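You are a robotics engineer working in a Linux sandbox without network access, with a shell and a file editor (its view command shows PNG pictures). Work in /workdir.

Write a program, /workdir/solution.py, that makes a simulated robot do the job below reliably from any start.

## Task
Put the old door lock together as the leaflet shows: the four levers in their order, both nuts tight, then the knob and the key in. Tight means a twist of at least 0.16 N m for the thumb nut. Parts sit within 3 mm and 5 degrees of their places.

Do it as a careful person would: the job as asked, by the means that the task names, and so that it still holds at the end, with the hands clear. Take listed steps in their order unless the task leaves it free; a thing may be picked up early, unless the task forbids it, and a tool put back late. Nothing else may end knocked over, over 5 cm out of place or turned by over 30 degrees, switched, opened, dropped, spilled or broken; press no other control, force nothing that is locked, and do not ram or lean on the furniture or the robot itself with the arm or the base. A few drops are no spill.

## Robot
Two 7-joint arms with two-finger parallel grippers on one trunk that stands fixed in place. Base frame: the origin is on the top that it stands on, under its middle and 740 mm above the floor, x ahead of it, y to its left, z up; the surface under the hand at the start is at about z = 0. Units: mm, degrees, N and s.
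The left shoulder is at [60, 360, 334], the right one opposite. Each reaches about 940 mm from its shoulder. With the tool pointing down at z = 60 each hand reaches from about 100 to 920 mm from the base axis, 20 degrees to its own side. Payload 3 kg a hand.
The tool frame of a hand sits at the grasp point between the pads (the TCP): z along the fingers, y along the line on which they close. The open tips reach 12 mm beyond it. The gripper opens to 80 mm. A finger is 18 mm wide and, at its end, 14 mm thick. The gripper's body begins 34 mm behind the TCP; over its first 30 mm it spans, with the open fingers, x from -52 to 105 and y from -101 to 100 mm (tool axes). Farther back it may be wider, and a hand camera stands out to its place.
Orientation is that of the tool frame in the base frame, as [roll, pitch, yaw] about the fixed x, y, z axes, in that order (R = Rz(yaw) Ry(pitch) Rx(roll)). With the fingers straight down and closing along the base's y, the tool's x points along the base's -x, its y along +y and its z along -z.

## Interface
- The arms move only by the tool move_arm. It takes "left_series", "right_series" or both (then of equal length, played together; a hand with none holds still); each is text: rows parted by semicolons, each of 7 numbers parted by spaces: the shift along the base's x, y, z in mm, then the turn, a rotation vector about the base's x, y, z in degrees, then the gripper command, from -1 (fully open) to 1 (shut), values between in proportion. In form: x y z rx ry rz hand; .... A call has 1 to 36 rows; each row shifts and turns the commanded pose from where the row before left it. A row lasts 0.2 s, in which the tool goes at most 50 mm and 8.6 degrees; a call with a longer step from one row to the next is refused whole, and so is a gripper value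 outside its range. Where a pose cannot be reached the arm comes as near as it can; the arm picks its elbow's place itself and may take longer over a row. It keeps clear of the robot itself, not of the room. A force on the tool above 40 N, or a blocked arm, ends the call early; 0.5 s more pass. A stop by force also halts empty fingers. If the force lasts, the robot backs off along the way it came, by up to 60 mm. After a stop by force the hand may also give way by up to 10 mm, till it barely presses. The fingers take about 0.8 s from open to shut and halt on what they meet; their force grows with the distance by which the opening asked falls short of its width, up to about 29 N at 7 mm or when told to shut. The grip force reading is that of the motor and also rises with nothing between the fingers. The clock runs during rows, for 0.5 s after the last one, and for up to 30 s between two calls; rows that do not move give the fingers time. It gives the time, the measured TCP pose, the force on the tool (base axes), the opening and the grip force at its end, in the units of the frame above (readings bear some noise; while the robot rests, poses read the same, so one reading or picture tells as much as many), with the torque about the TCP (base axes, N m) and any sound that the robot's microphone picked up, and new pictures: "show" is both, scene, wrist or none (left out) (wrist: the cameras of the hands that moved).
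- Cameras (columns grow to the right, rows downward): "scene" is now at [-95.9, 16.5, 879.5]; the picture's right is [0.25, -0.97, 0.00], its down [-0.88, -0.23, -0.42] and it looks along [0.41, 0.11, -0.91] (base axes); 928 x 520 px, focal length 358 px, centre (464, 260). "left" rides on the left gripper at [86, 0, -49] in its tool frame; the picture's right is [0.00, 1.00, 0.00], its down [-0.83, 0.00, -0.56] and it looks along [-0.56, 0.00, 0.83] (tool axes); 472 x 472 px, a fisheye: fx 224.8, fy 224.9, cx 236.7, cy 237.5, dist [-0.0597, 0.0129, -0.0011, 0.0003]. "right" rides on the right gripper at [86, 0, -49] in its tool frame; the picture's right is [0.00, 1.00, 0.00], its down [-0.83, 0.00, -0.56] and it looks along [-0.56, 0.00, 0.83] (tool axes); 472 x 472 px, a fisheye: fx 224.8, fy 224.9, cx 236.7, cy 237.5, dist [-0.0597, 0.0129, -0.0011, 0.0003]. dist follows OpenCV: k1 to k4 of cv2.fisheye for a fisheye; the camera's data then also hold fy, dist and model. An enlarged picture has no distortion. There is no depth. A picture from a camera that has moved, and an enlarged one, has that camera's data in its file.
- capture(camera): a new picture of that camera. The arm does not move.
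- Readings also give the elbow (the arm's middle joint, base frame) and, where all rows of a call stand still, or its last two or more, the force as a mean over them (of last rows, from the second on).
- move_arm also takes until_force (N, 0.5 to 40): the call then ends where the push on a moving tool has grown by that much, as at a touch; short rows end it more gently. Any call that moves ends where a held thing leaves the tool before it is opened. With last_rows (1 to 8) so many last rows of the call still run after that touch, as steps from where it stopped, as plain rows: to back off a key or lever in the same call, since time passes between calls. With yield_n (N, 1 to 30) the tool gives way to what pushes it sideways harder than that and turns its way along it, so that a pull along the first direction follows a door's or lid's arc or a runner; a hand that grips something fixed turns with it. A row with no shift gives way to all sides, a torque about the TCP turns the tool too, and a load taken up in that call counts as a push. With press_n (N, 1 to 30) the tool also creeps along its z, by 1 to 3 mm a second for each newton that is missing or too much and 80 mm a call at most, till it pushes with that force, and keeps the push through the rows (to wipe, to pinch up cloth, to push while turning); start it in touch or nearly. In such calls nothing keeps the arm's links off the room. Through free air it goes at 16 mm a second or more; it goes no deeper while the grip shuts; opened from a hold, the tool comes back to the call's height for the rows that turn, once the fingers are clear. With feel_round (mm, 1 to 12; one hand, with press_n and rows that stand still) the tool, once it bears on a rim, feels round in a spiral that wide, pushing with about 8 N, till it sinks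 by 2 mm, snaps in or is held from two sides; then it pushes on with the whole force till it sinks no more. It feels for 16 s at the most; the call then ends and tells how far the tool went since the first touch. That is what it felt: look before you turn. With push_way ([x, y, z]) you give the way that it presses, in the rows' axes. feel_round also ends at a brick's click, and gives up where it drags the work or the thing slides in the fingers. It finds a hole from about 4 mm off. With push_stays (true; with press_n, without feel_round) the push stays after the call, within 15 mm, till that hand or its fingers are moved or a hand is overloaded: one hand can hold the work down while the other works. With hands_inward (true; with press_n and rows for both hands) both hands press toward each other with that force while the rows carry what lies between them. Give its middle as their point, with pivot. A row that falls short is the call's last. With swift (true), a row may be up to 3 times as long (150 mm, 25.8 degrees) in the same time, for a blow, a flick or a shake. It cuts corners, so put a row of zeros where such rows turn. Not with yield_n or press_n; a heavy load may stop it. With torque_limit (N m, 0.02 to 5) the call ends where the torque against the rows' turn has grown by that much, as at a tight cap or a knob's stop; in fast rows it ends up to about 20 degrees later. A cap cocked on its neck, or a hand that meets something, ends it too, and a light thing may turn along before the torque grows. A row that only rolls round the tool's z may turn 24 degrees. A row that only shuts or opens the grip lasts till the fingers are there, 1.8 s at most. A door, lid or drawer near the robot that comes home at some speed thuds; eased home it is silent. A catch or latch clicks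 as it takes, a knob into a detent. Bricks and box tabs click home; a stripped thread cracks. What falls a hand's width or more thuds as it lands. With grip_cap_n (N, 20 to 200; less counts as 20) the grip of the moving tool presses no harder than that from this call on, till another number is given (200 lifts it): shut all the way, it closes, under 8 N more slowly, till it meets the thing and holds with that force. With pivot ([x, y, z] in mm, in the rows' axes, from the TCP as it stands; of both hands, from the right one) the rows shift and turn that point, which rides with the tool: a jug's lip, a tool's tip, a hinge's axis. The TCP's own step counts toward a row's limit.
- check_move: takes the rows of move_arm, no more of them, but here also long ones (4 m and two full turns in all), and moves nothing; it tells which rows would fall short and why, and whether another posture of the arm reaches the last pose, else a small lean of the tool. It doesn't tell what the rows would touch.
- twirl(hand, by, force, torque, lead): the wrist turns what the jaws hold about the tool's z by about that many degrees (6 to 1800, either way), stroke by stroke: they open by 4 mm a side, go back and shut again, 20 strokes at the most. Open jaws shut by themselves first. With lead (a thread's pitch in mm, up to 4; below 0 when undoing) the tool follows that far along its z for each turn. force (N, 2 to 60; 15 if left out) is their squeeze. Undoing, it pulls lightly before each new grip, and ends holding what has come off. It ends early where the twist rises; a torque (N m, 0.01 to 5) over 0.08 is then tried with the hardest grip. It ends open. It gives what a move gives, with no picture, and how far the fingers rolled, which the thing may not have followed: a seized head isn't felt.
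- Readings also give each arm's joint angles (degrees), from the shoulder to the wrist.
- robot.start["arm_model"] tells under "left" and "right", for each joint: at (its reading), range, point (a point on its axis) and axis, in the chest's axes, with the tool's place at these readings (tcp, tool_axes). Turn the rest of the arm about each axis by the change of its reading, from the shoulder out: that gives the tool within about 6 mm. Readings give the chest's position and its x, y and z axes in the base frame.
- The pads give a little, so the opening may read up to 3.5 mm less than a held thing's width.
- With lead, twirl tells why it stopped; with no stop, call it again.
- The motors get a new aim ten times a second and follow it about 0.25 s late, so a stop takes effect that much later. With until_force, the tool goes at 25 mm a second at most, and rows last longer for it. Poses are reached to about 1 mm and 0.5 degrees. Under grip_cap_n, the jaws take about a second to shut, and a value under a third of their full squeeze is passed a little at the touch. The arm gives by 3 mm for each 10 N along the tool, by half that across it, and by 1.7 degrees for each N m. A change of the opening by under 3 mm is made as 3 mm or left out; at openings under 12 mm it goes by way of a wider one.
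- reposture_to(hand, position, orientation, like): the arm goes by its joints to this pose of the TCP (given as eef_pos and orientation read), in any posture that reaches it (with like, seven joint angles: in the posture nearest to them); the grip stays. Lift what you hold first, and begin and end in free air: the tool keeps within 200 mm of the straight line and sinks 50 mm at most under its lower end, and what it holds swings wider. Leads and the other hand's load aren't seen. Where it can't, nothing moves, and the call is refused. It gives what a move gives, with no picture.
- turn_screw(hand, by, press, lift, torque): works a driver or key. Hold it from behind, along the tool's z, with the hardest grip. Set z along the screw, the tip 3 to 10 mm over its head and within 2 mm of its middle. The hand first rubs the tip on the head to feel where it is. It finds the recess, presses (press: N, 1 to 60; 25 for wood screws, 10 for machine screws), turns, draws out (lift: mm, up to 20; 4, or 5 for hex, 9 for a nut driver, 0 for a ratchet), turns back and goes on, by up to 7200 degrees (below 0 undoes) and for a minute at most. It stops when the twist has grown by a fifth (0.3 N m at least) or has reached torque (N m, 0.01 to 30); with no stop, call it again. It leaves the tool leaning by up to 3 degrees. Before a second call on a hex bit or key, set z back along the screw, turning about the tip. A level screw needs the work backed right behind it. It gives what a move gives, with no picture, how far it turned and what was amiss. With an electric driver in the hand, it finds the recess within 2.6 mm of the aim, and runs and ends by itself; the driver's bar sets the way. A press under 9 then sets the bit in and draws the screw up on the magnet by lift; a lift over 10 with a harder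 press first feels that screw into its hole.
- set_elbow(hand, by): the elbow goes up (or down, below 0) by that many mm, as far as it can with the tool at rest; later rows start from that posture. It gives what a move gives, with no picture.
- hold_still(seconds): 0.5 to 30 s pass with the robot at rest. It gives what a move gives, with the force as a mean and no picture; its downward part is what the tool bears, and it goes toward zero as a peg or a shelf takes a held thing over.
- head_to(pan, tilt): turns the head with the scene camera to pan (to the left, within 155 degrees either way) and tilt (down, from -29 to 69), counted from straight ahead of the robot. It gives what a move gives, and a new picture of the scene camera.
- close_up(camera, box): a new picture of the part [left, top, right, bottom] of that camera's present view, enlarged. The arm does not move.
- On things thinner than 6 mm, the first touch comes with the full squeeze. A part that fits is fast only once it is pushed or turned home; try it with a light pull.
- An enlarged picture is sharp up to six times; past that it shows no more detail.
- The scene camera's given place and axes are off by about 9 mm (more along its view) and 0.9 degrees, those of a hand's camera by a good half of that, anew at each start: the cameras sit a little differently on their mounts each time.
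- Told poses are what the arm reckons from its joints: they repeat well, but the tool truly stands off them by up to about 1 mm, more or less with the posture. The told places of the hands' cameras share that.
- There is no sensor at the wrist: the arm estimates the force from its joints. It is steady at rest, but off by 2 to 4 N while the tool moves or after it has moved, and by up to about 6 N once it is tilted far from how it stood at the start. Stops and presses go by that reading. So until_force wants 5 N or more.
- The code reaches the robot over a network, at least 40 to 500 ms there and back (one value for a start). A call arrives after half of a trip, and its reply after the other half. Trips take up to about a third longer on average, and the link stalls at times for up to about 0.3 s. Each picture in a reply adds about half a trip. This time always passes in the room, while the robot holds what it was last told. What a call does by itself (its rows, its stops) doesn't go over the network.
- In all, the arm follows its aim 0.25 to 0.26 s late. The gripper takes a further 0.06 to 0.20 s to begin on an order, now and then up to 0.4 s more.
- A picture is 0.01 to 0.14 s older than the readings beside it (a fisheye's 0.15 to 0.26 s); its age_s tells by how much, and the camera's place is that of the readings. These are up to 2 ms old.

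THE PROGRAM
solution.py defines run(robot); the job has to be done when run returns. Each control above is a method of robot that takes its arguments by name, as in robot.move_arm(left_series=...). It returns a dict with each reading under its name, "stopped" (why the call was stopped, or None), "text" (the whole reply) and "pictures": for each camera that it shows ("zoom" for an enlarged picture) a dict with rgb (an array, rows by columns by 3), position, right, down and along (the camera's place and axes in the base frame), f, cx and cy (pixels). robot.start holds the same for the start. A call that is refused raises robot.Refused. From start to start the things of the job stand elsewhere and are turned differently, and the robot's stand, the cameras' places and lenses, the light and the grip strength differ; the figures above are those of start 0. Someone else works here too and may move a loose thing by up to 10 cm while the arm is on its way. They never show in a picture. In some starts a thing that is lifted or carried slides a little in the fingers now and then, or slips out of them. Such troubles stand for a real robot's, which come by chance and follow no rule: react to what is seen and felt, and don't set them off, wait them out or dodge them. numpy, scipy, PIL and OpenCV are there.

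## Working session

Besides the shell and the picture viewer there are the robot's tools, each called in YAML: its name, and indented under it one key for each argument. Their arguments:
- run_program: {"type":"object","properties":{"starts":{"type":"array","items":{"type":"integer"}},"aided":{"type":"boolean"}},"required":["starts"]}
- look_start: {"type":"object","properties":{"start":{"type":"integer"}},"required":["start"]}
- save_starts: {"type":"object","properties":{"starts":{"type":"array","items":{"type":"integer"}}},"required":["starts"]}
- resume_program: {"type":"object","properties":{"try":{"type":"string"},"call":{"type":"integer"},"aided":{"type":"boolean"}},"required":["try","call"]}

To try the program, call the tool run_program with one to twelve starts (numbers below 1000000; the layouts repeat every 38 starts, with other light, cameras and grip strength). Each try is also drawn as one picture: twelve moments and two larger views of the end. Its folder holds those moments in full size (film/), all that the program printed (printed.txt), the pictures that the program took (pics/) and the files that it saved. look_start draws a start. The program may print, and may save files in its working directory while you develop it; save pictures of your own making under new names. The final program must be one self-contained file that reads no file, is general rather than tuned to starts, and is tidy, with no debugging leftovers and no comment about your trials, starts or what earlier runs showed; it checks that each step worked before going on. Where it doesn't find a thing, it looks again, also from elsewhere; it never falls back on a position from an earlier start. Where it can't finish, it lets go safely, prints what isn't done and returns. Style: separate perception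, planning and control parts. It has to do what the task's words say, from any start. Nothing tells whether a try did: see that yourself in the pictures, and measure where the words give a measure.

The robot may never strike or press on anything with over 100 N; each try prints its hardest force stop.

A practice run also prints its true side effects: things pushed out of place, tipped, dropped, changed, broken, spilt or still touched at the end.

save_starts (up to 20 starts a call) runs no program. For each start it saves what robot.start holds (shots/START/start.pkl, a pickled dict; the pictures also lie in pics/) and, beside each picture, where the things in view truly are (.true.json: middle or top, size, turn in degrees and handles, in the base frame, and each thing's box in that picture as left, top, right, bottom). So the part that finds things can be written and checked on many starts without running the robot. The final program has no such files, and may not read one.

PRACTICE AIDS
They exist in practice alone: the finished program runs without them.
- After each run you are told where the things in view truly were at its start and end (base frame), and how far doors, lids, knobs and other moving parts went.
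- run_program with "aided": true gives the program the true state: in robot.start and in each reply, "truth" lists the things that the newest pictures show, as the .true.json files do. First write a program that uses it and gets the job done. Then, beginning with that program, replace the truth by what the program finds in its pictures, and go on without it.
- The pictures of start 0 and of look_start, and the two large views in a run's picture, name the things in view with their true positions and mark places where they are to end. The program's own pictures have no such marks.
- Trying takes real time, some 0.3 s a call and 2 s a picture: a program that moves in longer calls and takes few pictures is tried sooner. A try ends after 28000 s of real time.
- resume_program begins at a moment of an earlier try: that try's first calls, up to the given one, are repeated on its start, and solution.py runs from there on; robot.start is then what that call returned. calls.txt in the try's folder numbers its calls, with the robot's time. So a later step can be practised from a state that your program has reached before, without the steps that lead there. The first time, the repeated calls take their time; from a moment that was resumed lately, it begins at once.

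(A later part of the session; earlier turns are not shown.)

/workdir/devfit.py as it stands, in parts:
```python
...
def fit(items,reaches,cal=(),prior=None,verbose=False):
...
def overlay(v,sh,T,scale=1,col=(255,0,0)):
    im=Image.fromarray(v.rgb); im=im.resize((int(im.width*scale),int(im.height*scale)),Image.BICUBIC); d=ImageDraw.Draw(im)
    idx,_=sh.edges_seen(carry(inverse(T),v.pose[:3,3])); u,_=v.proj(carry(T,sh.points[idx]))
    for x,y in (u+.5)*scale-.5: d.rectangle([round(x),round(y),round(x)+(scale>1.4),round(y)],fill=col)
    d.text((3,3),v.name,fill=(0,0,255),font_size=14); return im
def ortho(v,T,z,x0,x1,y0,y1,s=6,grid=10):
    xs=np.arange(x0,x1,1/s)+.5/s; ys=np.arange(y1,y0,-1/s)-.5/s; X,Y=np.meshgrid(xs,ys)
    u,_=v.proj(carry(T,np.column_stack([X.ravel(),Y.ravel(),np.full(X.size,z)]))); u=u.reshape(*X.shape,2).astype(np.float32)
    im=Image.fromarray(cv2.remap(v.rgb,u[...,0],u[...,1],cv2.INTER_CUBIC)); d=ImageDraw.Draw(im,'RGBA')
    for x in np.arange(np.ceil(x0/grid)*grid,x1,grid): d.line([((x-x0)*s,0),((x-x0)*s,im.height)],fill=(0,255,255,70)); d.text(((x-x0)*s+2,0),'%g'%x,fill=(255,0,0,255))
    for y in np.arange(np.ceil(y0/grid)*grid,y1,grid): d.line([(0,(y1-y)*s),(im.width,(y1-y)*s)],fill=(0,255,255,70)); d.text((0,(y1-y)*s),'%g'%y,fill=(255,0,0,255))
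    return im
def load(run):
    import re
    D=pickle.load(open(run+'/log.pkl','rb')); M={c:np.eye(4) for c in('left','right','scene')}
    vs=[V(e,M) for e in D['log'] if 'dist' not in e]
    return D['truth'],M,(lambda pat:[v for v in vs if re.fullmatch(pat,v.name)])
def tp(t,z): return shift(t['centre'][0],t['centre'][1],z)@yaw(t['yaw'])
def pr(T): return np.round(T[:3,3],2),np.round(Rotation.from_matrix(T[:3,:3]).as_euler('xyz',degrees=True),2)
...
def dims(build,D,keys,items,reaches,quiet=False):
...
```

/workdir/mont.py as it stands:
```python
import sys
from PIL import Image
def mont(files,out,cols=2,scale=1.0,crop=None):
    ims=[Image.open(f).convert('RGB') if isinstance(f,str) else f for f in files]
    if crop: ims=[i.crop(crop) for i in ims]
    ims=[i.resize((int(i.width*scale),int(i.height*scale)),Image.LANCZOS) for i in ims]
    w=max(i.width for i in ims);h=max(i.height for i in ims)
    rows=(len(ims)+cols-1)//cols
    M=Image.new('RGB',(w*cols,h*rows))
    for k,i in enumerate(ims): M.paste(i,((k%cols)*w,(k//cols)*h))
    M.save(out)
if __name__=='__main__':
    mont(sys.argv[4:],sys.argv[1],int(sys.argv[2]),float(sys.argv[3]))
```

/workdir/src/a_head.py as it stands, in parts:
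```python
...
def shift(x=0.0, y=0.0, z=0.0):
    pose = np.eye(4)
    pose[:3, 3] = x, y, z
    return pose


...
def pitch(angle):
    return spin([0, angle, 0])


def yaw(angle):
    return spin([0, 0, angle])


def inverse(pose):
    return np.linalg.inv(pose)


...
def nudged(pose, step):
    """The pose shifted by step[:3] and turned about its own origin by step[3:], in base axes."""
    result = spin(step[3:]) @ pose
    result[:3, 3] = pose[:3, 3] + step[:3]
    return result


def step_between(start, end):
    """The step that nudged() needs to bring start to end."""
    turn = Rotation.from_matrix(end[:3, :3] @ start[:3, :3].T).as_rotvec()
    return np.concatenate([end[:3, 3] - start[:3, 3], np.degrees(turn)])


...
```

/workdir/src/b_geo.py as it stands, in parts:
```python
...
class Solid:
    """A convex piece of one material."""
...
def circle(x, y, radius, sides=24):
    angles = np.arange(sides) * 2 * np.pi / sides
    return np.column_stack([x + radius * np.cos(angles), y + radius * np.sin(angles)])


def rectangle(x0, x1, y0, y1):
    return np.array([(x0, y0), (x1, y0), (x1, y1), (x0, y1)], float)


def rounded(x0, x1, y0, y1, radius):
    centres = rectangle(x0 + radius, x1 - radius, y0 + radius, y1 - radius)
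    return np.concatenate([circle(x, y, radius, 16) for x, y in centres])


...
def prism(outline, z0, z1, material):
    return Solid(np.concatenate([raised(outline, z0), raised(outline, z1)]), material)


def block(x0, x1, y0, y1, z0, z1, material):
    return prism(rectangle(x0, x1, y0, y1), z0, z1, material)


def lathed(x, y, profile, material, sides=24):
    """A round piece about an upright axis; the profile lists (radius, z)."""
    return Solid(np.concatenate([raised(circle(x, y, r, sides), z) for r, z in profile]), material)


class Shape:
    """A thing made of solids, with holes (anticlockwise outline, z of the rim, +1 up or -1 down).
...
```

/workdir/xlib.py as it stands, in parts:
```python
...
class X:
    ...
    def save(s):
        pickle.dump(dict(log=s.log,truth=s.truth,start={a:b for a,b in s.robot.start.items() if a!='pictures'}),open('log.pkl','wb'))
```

View /tmp/a.png

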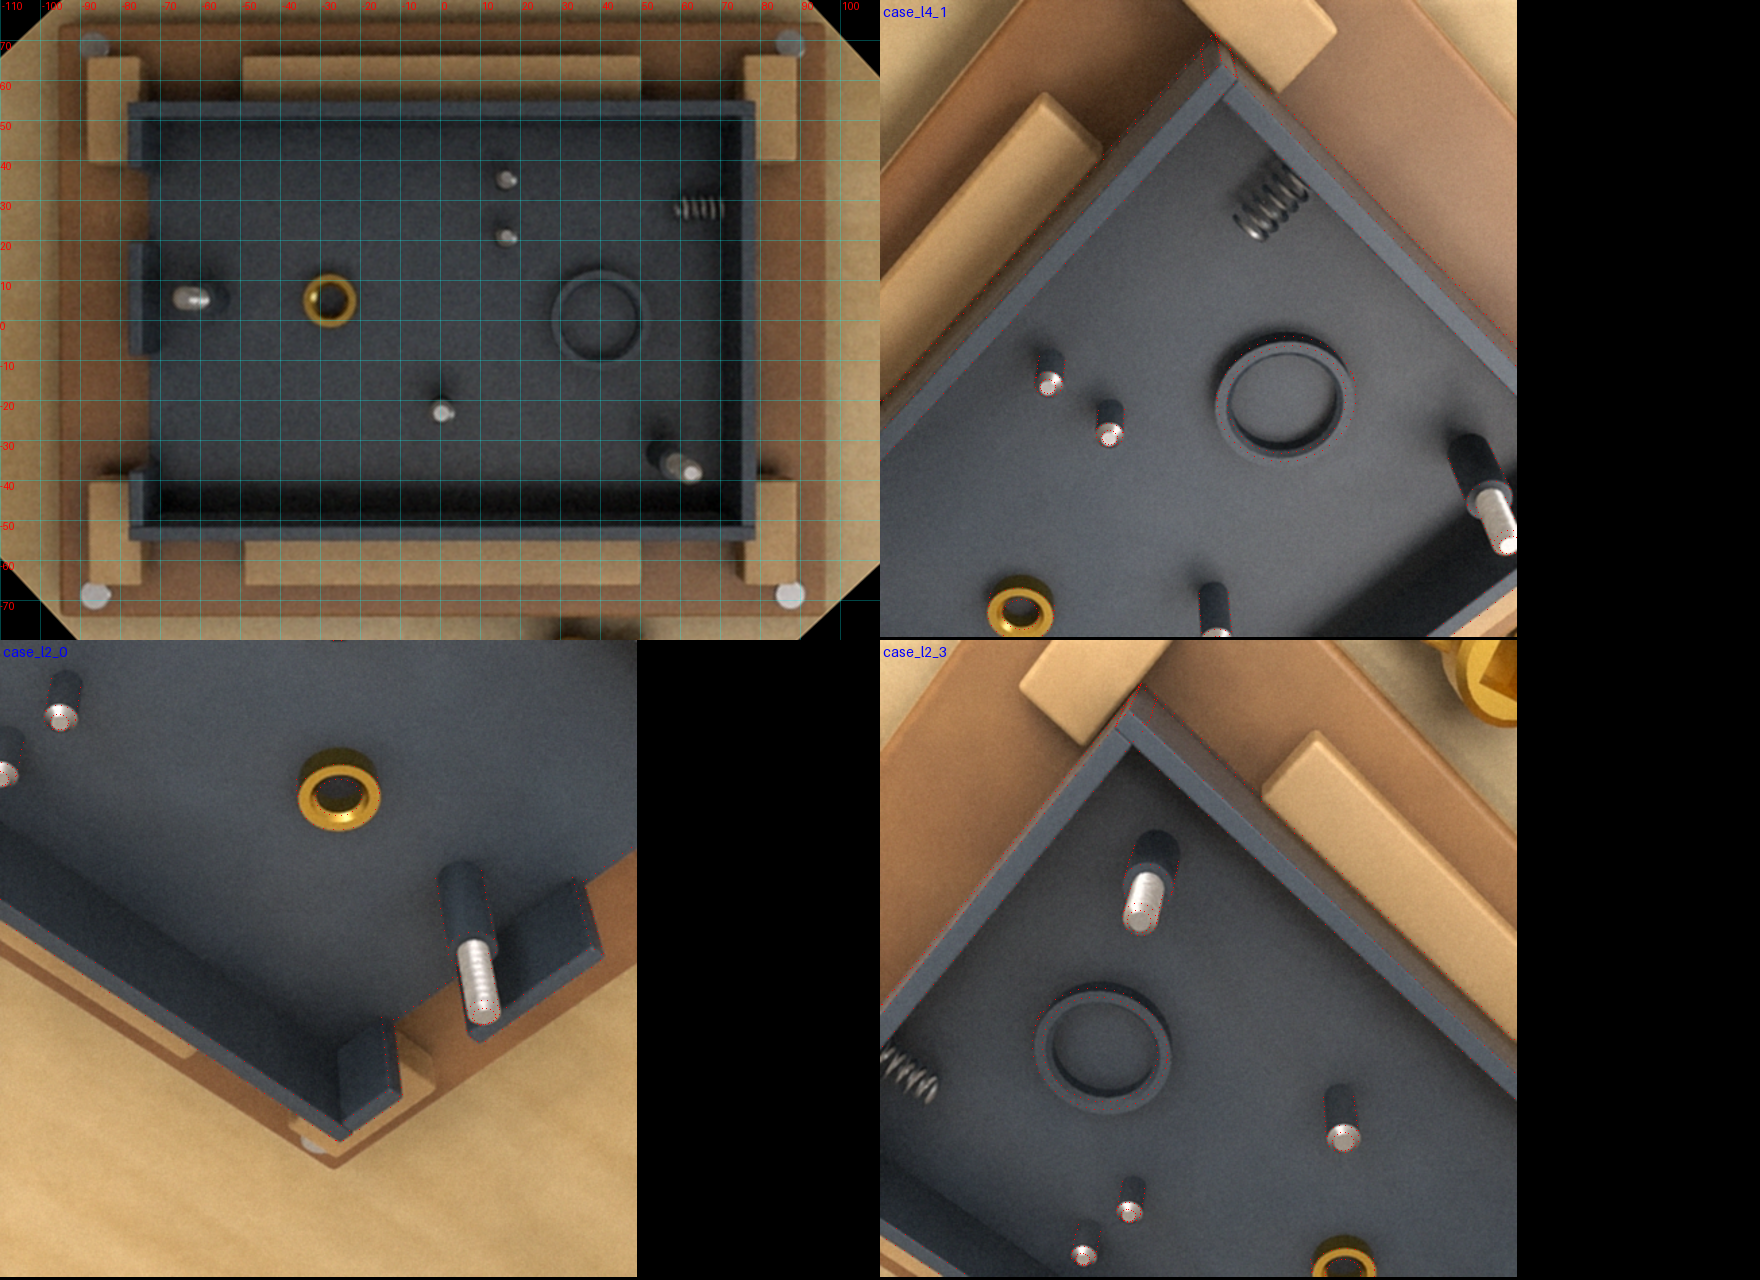

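```bash
cd /workdir; cat > m2.py <<'E'
from devfit import *
TR,M,get=load('runs/009_start19')
D=dict(top=22,fl=3,wall=3.5,ringx=40,ringy=0,ringr=12.5,ringi=10,ringz=7,bx=-28,by=5,br=6.6,bi=4.8,bz=9,px=0,py=-22,pr=3,pz=21.2,pc=1.3,gx=16,g1=20.8,g2=35.3,gr=2.5,gz=15,ax=-58,ay=5.5,cx=56,cy=-34,sr=2.5,sz=37,sc=.8,postr=4,d0=-36,d1=-8,l0=19,l1=37,
 jx=98,jy=76,lx=50,ly0=53.5,ly1=65.5,lz=10,kx0=76,kx1=89,ky0=40,ky1=65.5,kz=10,ox=0,oy=0)
def case(D):
    g=type('G',(),D); w=g.wall
    S=[block(-75,75,-52.5,52.5,0,g.fl,'iron'),block(-75,75,-52.5,-52.5+w,0,g.top,'iron'),block(-75,75,52.5-w,52.5,0,g.top,'iron'),block(75-w,75,-52.5+w,52.5-w,0,g.top,'iron'),
       block(-75,-75+w,-52.5+w,g.d0,0,g.top,'iron'),block(-75,-75+w,g.d1,g.l0,0,g.top,'iron'),block(-75,-75+w,g.l1,52.5-w,0,g.top,'iron'),
       lathed(g.ringx,g.ringy,[(g.ringr,g.fl),(g.ringr,g.ringz)],'iron'),lathed(g.bx,g.by,[(g.br,g.fl),(g.br,g.bz)],'brass'),
       lathed(g.px,g.py,[(g.pr,g.fl),(g.pr,g.pz-g.pc),(g.pr-g.pc,g.pz)],'steel',16)]
    S+=[lathed(g.gx,y,[(g.gr,g.fl),(g.gr,g.gz-g.pc),(g.gr-g.pc,g.gz)],'steel',16) for y in(g.g1,g.g2)]
    for x,y in((g.ax,g.ay),(g.cx,g.cy)): S+=[lathed(x,y,[(g.postr,g.fl),(g.postr,g.top)],'iron',16),lathed(x,y,[(g.sr,g.top),(g.sr,g.sz-g.sc),(g.sr-g.sc,g.sz)],'steel',16)]
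    S+=[block(-g.jx+g.ox,g.jx+g.ox,-g.jy+g.oy,g.jy+g.oy,-12,0,'jig')]
    for s in(1,-1):
        S+=[block(-g.lx+g.ox,g.lx+g.ox,s*g.ly0+g.oy,s*g.ly1+g.oy,0,g.lz,'wood')]+[block(t*g.kx0+g.ox,t*g.kx1+g.ox,s*g.ky0+g.oy,s*g.ky1+g.oy,0,g.kz,'wood') for t in(1,-1)]
    return Shape(S,[(circle(g.ringx,g.ringy,g.ringi),g.ringz,1),(circle(g.bx,g.by,g.bi),g.bz,1)],1.97)
if __name__=='__main__':
    M0,T=pickle.load(open('/tmp/cal19.pkl','rb')); M.update(M0)
    groups=[get(r'case_%s%d(_\d)?'%(h,k)) for h in 'lr' for k in range(8)]; groups=[g for g in groups if g]
    items=[[g,T] for g in groups]
    sh=case(D)
    for it in items: it[1]=fit([[it[0],sh,it[1]]],[2,1.5,1,.7,.5])[0][2]
    dims(case,D,[k for k in D if k not in('sz',)],items,[2,1.5,1,1,.7,.7,.5,.5,.4])
    sh=case(D)
    for it in items: it.append(inverse(it[0][0].pose)@it[1])
    # hand-eye from the per-view poses
    from scipy.optimize import least_squares
    def un(p): return nudged(np.eye(4),p)
    def res(p): return np.concatenate([step_between(nudged(T,p[12:]),it[0][0].told@un(p[:6] if it[0][0].cam=='left' else p[6:12])@it[2])*[1,1,1,2,2,2] for it in items])
    s=least_squares(res,np.zeros(18)); print(np.round(s.x[:12],2),pr(nudged(T,s.x[12:]))); print(np.round(res(s.x).reshape(-1,6)/[1,1,1,2,2,2],2))
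    M['left']=un(s.x[:6]);M['right']=un(s.x[6:12]); pickle.dump((M,nudged(T,s.x[12:])),open('/tmp/cal19.pkl','wb'))
    pickle.dump(D,open('/tmp/caseD.pkl','wb'))
E
time python3 m2.py
```

```text
rms 0.150 top=22.11 fl=4.23 wall=3.39 ringx=40.05 ringy=0.10 ringr=12.18 ringi=9.99 ringz=7.42 bx=-28.11 by=5.06 br=6.61 bi=4.69 bz=9.37 px=-0.08 py=-21.93 pr=2.99 pz=21.45 pc=1.18 gx=15.98 g1=20.88 g2=35.31 gr=2.45 gz=15.12 ax=-58.12 ay=5.56 cx=55.98 cy=-33.93 sr=2.60 sc=1.05 postr=3.96 d0=-36.06 d1=-7.95 l0=18.89 l1=37.10 jx=99.35 jy=76.74 lx=49.89 ly0=53.78 ly1=66.40 lz=8.90 kx0=76.02 kx1=88.99 ky0=40.27 ky1=66.30 kz=8.97 ox=-0.02 oy=0.01
[ 1.    1.46 -6.35  0.16  0.33 -0.37 -1.58  0.69 -0.85  0.09 -0.48  0.04] (array([349.84,  50.56,  11.79]), array([ 1.000e-02,  1.600e-01, -8.962e+01]))
[[ 0.08 -0.2   0.36 -0.21  0.19  0.  ]
 [ 0.45 -0.19 -0.08  0.02  0.05  0.06]
 [ 0.45 -0.48  0.23 -0.14 -0.07  0.03]
 [ 0.42 -0.27 -0.1  -0.08 -0.06  0.02]
 [ 0.5  -0.6   0.19 -0.19 -0.05  0.1 ]
 [-0.25 -0.86 -0.5  -0.07 -0.03 -0.06]
 [-0.06 -0.45  0.1   0.17 -0.15 -0.01]
 [-0.36  0.76  0.14  0.39 -0.07  0.02]
 [ 0.55  0.66 -1.09  0.14  0.15  0.2 ]
 [-0.56  0.19 -0.33 -0.08 -0.2  -0.08]
 [-0.96  0.55  0.62 -0.11  0.22 -0.07]
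 [-0.25  0.89  0.45  0.17  0.02 -0.21]]
real	1m37.803s
user	2m46.250s
sys	0m3.913s
```

```bash
cd /workdir; export OPENBLAS_NUM_THREADS=1; cat > m3.py <<'E'
from devfit import *
TR,M,get=load('runs/009_start19'); M.update(pickle.load(open('/tmp/cal19.pkl','rb'))[0])
ims=[ortho(get(n+'_l0')[0],tp(TR[n+' lock lever'],15),2.5,-33,33,-14,14,9,5) for n in('brass','steel','copper','black')]
W=Image.new('RGB',(1900,1250))
for i,im in enumerate(ims): W.paste(im,((i%2)*600,(i//2)*255))
W.paste(ortho(get('dead_l0')[0],tp(TR['dead bolt'],0),4,-55,55,-18,18,6),(1210,0))
W.paste(ortho(get('dead_l0')[0],tp(TR['dead bolt'],0),15,-55,55,-18,18,6),(1210,230))
W.paste(ortho(get('cover_r0')[0],tp(TR['lock cover'],0),3,-80,80,-58,58,5.5),(0,520))
W.paste(ortho(get('board_l0')[0],tp(TR['lock parts board'],0),15,-160,160,-70,70,3,20),(900,480))
W.paste(ortho(get('block_r0')[0],tp(TR['knob block'],0),25,-90,90,-38,38,4.4),(900,910))
W.save('/tmp/a.png'); print([v.name for v in get('(dead|cover|block|brass|steel|copper|black)_.*')])
E
python3 m3.py
```

```text
['dead_l0', 'dead_l1', 'dead_l3', 'dead_l4', 'dead_l5', 'brass_l0', 'steel_l0', 'copper_l0', 'black_l0', 'cover_r0', 'cover_r0_0', 'cover_r0_1', 'block_r0', 'block_r1', 'block_r2', 'block_r3']
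```

View /tmp/a.png

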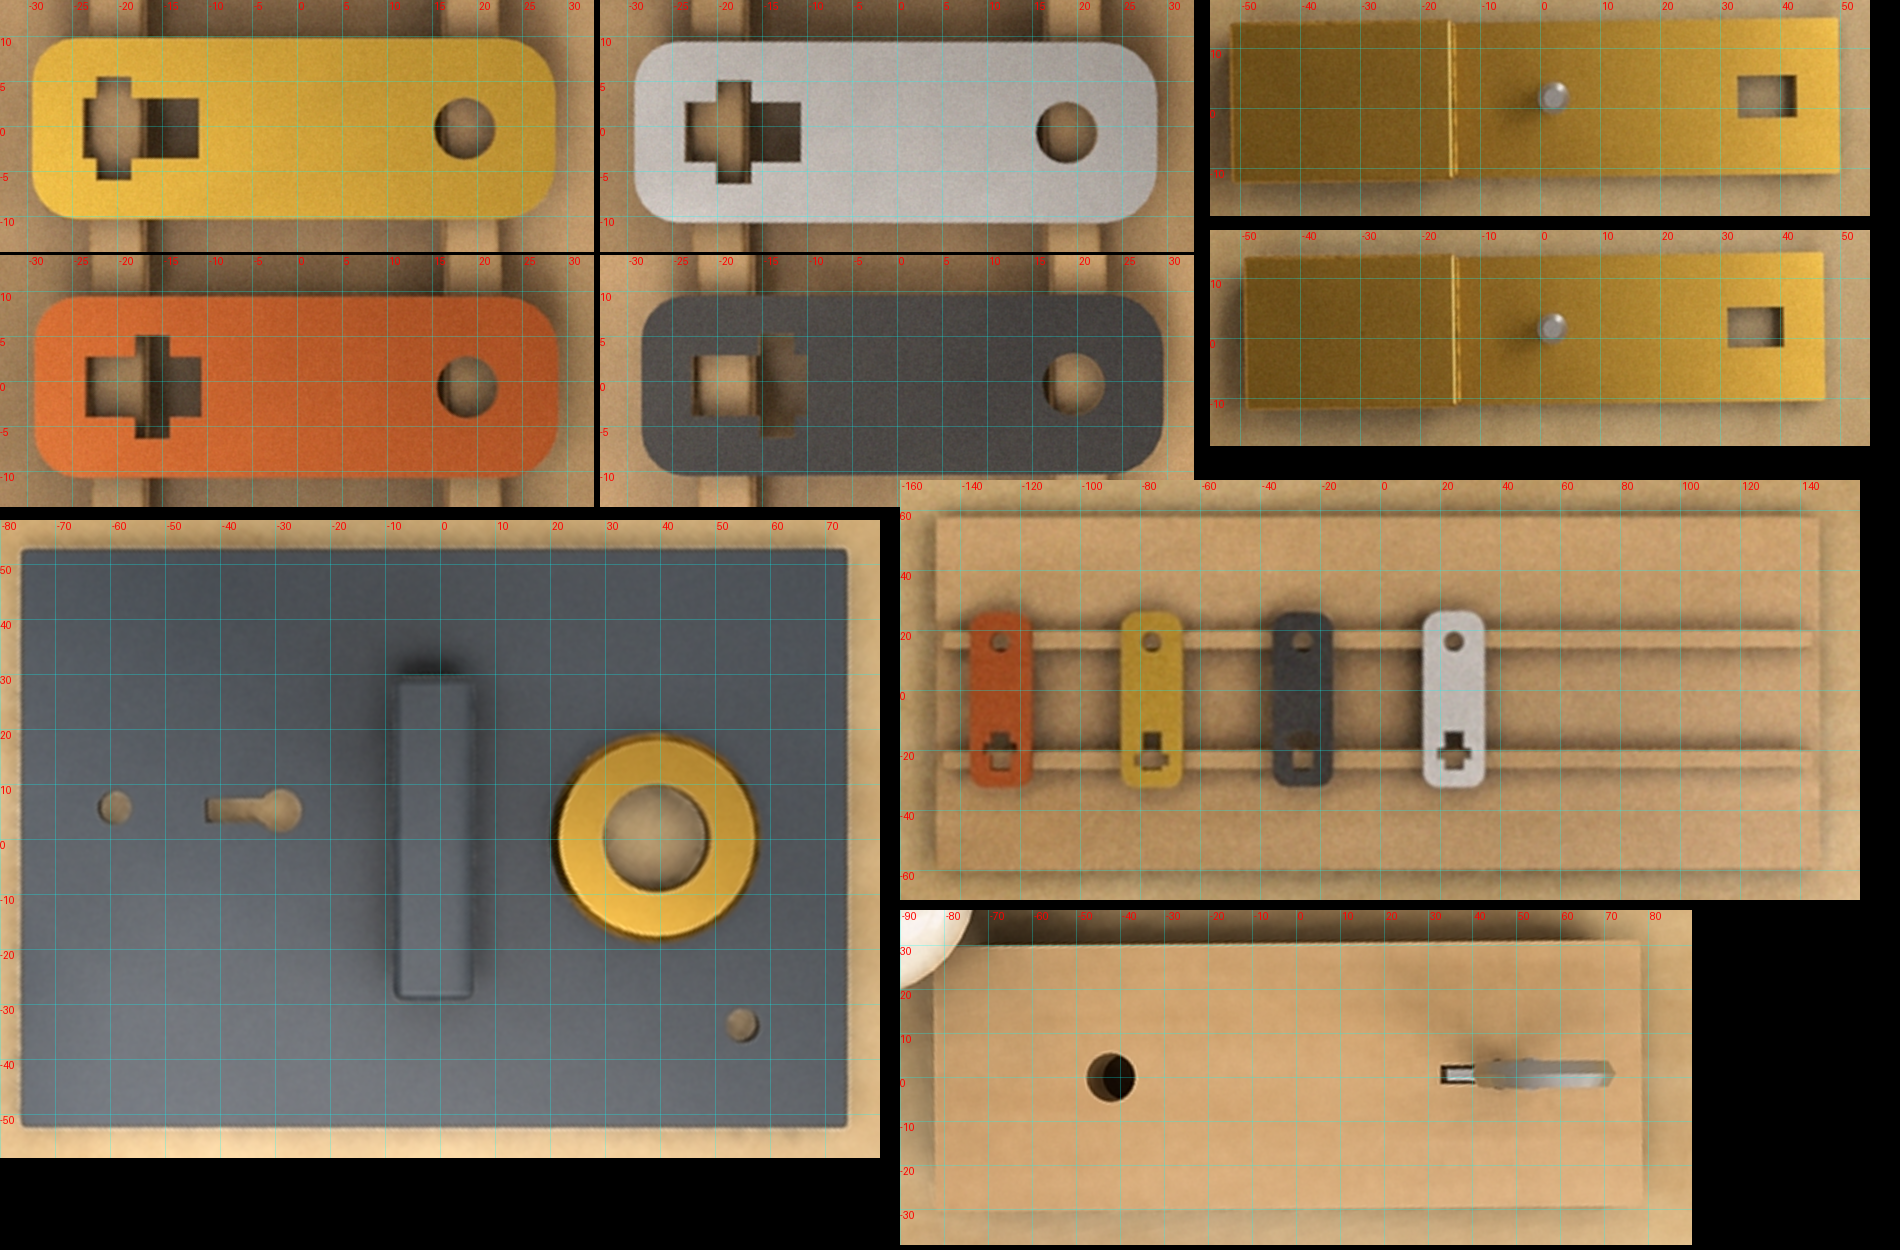

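```bash
cd /workdir; export OPENBLAS_NUM_THREADS=1; cat > m4.py <<'E'
from devfit import *
import sys
G=lambda D:type('G',(),D)
def lever(D):
    g=G(D); a,b,c,d,w,h=g.w0,g.w1,g.gate-g.gw,g.gate+g.gw,g.ww,g.gh
    win=[(a,-w),(c,-w),(c,-h),(d,-h),(d,-w),(b,-w),(b,w),(d,w),(d,h),(c,h),(c,w),(a,w)]
    return Shape([prism(rounded(-29,29,-g.hw,g.hw,g.r),0,g.t,'brass')],[(win,g.t,1),(circle(g.px,0,g.pr,16),g.t,1)],.97)
def dead(D):
    g=G(D); return Shape([block(-50,g.hx,-g.hw,g.hw,0,g.hz,'brass'),block(g.hx,50,-g.hw,g.hw,0,g.t,'brass'),lathed(g.sx,0,[(g.sr,g.t),(g.sr,g.sz-g.sc),(g.sr-g.sc,g.sz)],'steel',16)],[(rectangle(g.a,g.b,-g.w,g.w),g.t,1)],.97)
def cover(D):
    g=G(D); return Shape([block(-75,75,-52.5,52.5,0,g.t,'iron'),block(g.h0,g.h1,-g.hy,g.hy,g.t,18,'iron'),lathed(g.rx,0,[(g.rr,g.t),(g.rr,g.rz-1),(g.rr-1,g.rz)],'brass',32)],
      [(circle(g.rx,0,g.ri),g.rz,1),(circle(g.ax,g.ay,g.ar,12),g.t,1),(circle(g.cx,g.cy,g.ar,12),g.t,1),(np.r_[circle(g.kx,g.ky,g.kr,12)[np.r_[8:12,0:5]],[(g.kx-3.2,g.ky+g.kw),(g.k0,g.ky+g.kw),(g.k0,g.ky-g.kw),(g.kx-3.2,g.ky-g.kw)]],g.t,1)],1.97)
def latch(D):
    g=G(D); return Shape([prism([(-71.5,g.y0),(g.hx,g.y0),(g.hx,g.y1),(g.bev,g.y1)],0,g.hz,'brass'),block(g.hx,g.end,-g.bw,g.bw,g.b0,g.b1,'steel'),block(g.k0,71.5,g.ky,-g.bw,g.k1,g.k2,'steel')],[],.97)
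def foll(D):
    g=G(D); return Shape([lathed(0,0,[(g.r,0),(g.r,21-g.c),(g.r-g.c2,21)],'brass',32),block(-g.aw,g.aw,-g.al,g.al,g.a0,g.a1,'brass')],[(rectangle(-g.s,g.s,-g.s,g.s),21,1)],.97)
def nut(D):
    g=G(D); return Shape([lathed(0,0,[(12.3,0),(12.3,g.h)],'brass',32)],[(circle(0,0,g.r,16),g.h,1)],.97)
def knob(D):
    g=G(D); a=np.radians(np.arange(-75,76,15)); e=lambda v,p:np.sign(v)*np.abs(v)**p
    return Shape([block(-g.s,g.s,-g.s,g.s,0,g.z0,'steel'),lathed(0,0,[(g.r0,g.z0),(g.r0,g.z1),(g.r1,g.z2)],'brass'),lathed(0,0,[(g.r1,g.z2),(g.r1,g.zc)],'brass'),
       lathed(0,0,np.c_[24.5*e(np.cos(a),g.p),g.zc+g.hh*e(np.sin(a),g.p)],'white',32)],[],1.47)
def key(D):
    g=G(D); S=[lathed(0,0,[(g.r,20),(g.r,g.zc-g.R)],'steel',16)]
    a=np.radians(np.arange(0,361,22.5)); b=np.radians(np.arange(0,360,60))
    ring=np.stack([np.outer(np.cos(a),g.R+g.t*np.cos(b)),np.outer(a*0+1,g.t*np.sin(b)),g.zc+np.outer(np.sin(a),g.R+g.t*np.cos(b))],-1)
    S+=[Solid(ring[i:i+2].reshape(-1,3),'steel') for i in range(16)]
    S+=[block(g.b0,g.b1,-30,30,-5,20,'wood')]
    return Shape(S,[(circle(g.hx,0,5.3,16),20,1)],1.47)
def go(build,D,views,T,cal=(),first=[4,3,2,1.5,1],fixed=(),per=True):
    sh=build(D); T=fit([[views,sh,T]],first,cal=cal,verbose=False)[0][2]
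    gs={}
    for v in views: gs.setdefault(tuple(np.round(v.told[:3,3],0)),[]).append(v)
    items=[[g,T] for g in gs.values()]
    dims(build,D,[k for k in D if k not in fixed],items,[1.5,1,1,.7,.7,.5,.5,.4]); print('   ',pr(items[0][1]),pr(items[-1][1]))
    sh=build(D); return [overlay(g[-1],sh,t) for g,t in items]
ims=[]
if sys.argv[1]=='a':
    TR,M,get=load('runs/009_start19'); M.update(pickle.load(open('/tmp/cal19.pkl','rb'))[0])
    for n,gate in(('brass',-20),('steel',-18),('copper',-15.7),('black',-13.4)):
        ims+=go(lever,dict(w0=-23.3,w1=-10.5,gate=gate,gw=1.9,ww=3.4,gh=5.7,hw=10,r=5.5,t=2.5,px=19,pr=3.4),get(n+'_l0'),tp(TR[n+' lock lever'],15),fixed=['t'],first=[2,1,1])[:1]
    ims+=go(dead,dict(hx=-14,hw=13,hz=15,t=4,sx=2.5,sr=2.5,sz=16.5,sc=1,a=33.5,b=43,w=3.4),get(r'dead_l\d'),tp(TR['dead bolt'],0))
    ims+=go(cover,dict(t=3,h0=-7,h1=7,hy=28,rx=40,rr=18.5,rz=6,ri=9.5,ax=-58,ay=5.5,ar=3,cx=56,cy=-34,kx=-28,ky=5,kr=3.8,kw=2,k0=-41.5),get('cover.*'),tp(TR['lock cover'],0),fixed=['t'])
else:
    TR,M,get=load('runs/006_start16')
    ims+=go(latch,dict(y0=-8,y1=8,hx=-41,bev=-60,hz=12,end=71,bw=4,b0=2,b1=11,k0=64,ky=-16,k1=0,k2=12),get('latch.*'),shift(497,333,5)@yaw(-179)@pitch(-4),cal=['left'],first=[10,10,8,6,4,3,2,1.5,1])
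    ims+=go(foll,dict(r=9,c=1.5,c2=1.5,aw=3.2,al=22,a0=7,a1=12,s=4.2),get('foll.*'),tp(TR['brass follower'],0),cal=['right'],first=[8,8,8,6,4,3,2,1.5,1])
    ims+=go(nut,dict(h=15,r=2.6),get('nut.*'),shift(501,-507,0))
    ims+=go(knob,dict(s=3.7,z0=20,z1=25,z2=30,r0=11,r1=8,zc=52,hh=13,p=.9),get('knob.*'),tp(TR['white door knob'],0))
    ims+=go(key,dict(r=3.2,zc=63,R=12,t=2.5,b0=-128,b1=32,hx=-88),get('key.*'),tp(TR['iron door key'],5))
mont(ims,'/tmp/a.png',6,.68)
E
time python3 m4.py a; time python3 m4.py b
```

```text
rms 0.044 w0=-23.29? w1=-10.57? gate=-19.93? gw=1.90 ww=3.32 gh=5.71 hw=10.04 r=5.41? px=18.96? pr=3.44
    (array([315.54, 446.82,  15.62]), array([ -0.68,   1.98, -17.07])) (array([315.54, 446.82,  15.62]), array([ -0.68,   1.98, -17.07]))
rms 0.043 w0=-23.30? w1=-10.57? gate=-17.94? gw=1.92 ww=3.31 gh=5.71 hw=10.04 r=5.42? px=18.97? pr=3.44
    (array([285.63, 351.36,  15.46]), array([ -0.13,   1.89, -17.09])) (array([285.63, 351.36,  15.46]), array([ -0.13,   1.89, -17.09]))
rms 0.046 w0=-23.30? w1=-10.58? gate=-15.97? gw=1.90 ww=3.33 gh=5.69 hw=10.03 r=5.42? px=18.94? pr=3.43
    (array([330.71, 494.38,  15.79]), array([ -0.17,   2.14, -17.05])) (array([330.71, 494.38,  15.79]), array([ -0.17,   2.14, -17.05]))
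rms 0.050 w0=-23.19? w1=-10.59? gate=-13.96? gw=1.87 ww=3.35 gh=5.79? hw=10.00 r=5.41? px=19.02? pr=3.53
    (array([301.43, 398.39,  15.2 ]), array([  0.14,   2.63, -16.82])) (array([301.43, 398.39,  15.2 ]), array([  0.14,   2.63, -16.82]))
rms 0.093 hx=-14.63 hw=12.98 hz=11.27 t=2.83 sx=1.94 sr=2.50 sz=15.38 sc=0.01? a=33.01 b=42.91 w=3.55
    (array([499.47, 316.68,   0.89]), array([-7.0000e-02, -6.0000e-02, -1.6322e+02])) (array([ 4.9968e+02,  3.1787e+02, -3.2000e-01]), array([  -1.11,    0.59, -163.32]))
rms 0.087 h0=-6.80 h1=6.67 hy=27.81 rx=39.76 rr=18.64 rz=6.89? ri=9.66 ax=-58.02 ay=5.46 ar=3.10 cx=56.05 cy=-34.01 kx=-27.96? ky=4.97 kr=3.94 kw=2.16 k0=-41.56?
    (array([ 135.84, -111.9 ,    0.58]), array([ -0.15,  -0.13, -73.  ])) (array([ 135.91, -111.92,    0.78]), array([ -0.1 ,   0.  , -73.01]))
rms 0.106 y0=-7.94 y1=7.91 hx=-38.77 bev=-59.62 hz=11.63 end=71.47 bw=3.91 b0=0.00 b1=7.36 k0=63.79 ky=-15.73 k1=-1.87? k2=11.30
    (array([497.9 , 332.45,   9.38]), array([   1.06,   -6.14, -178.37])) (array([496.82, 334.11,   8.66]), array([  -3.55,   -5.46, -179.11]))
rms 0.119 r=9.31 c=1.74 c2=1.43 aw=3.47 al=22.16? a0=5.65 a1=10.20 s=4.30
    (array([ 437.05, -217.41,   -1.26]), array([-3.12, -2.64, 72.69])) (array([ 435.96, -217.58,   -4.85]), array([ 7.17,  1.2 , 74.08]))
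rms 0.108 h=11.30? r=2.25
    (array([ 499.55, -505.55,    2.2 ]), array([ 5.1 ,  8.72, -5.03])) (array([ 501.57, -513.4 ,    6.98]), array([-0.03,  4.21, -2.11]))
rms 0.130 s=3.73 z0=19.43? z1=23.09? z2=29.29? r0=11.58? r1=8.77 zc=51.86? hh=14.81? p=0.88
    (array([ 512.45, -382.3 ,    7.77]), array([  -4.48,    5.71, -157.31])) (array([ 508.37, -387.12,    0.51]), array([   1.9 ,   -4.57, -170.78]))
rms 0.195 r=3.23 zc=62.41? R=11.92 t=2.30 b0=-128.66? b1=32.32? hx=-87.88?
    (array([ 418.77, -381.28,    8.43]), array([  1.84,   0.61, -75.71])) (array([ 418.08, -377.48,   10.23]), array([ 2.630e+00,  3.000e-02, -7.524e+01]))
real	0m18.191s
user	0m17.682s
sys	0m0.420s

real	0m20.036s
user	0m19.371s
sys	0m0.410s
```

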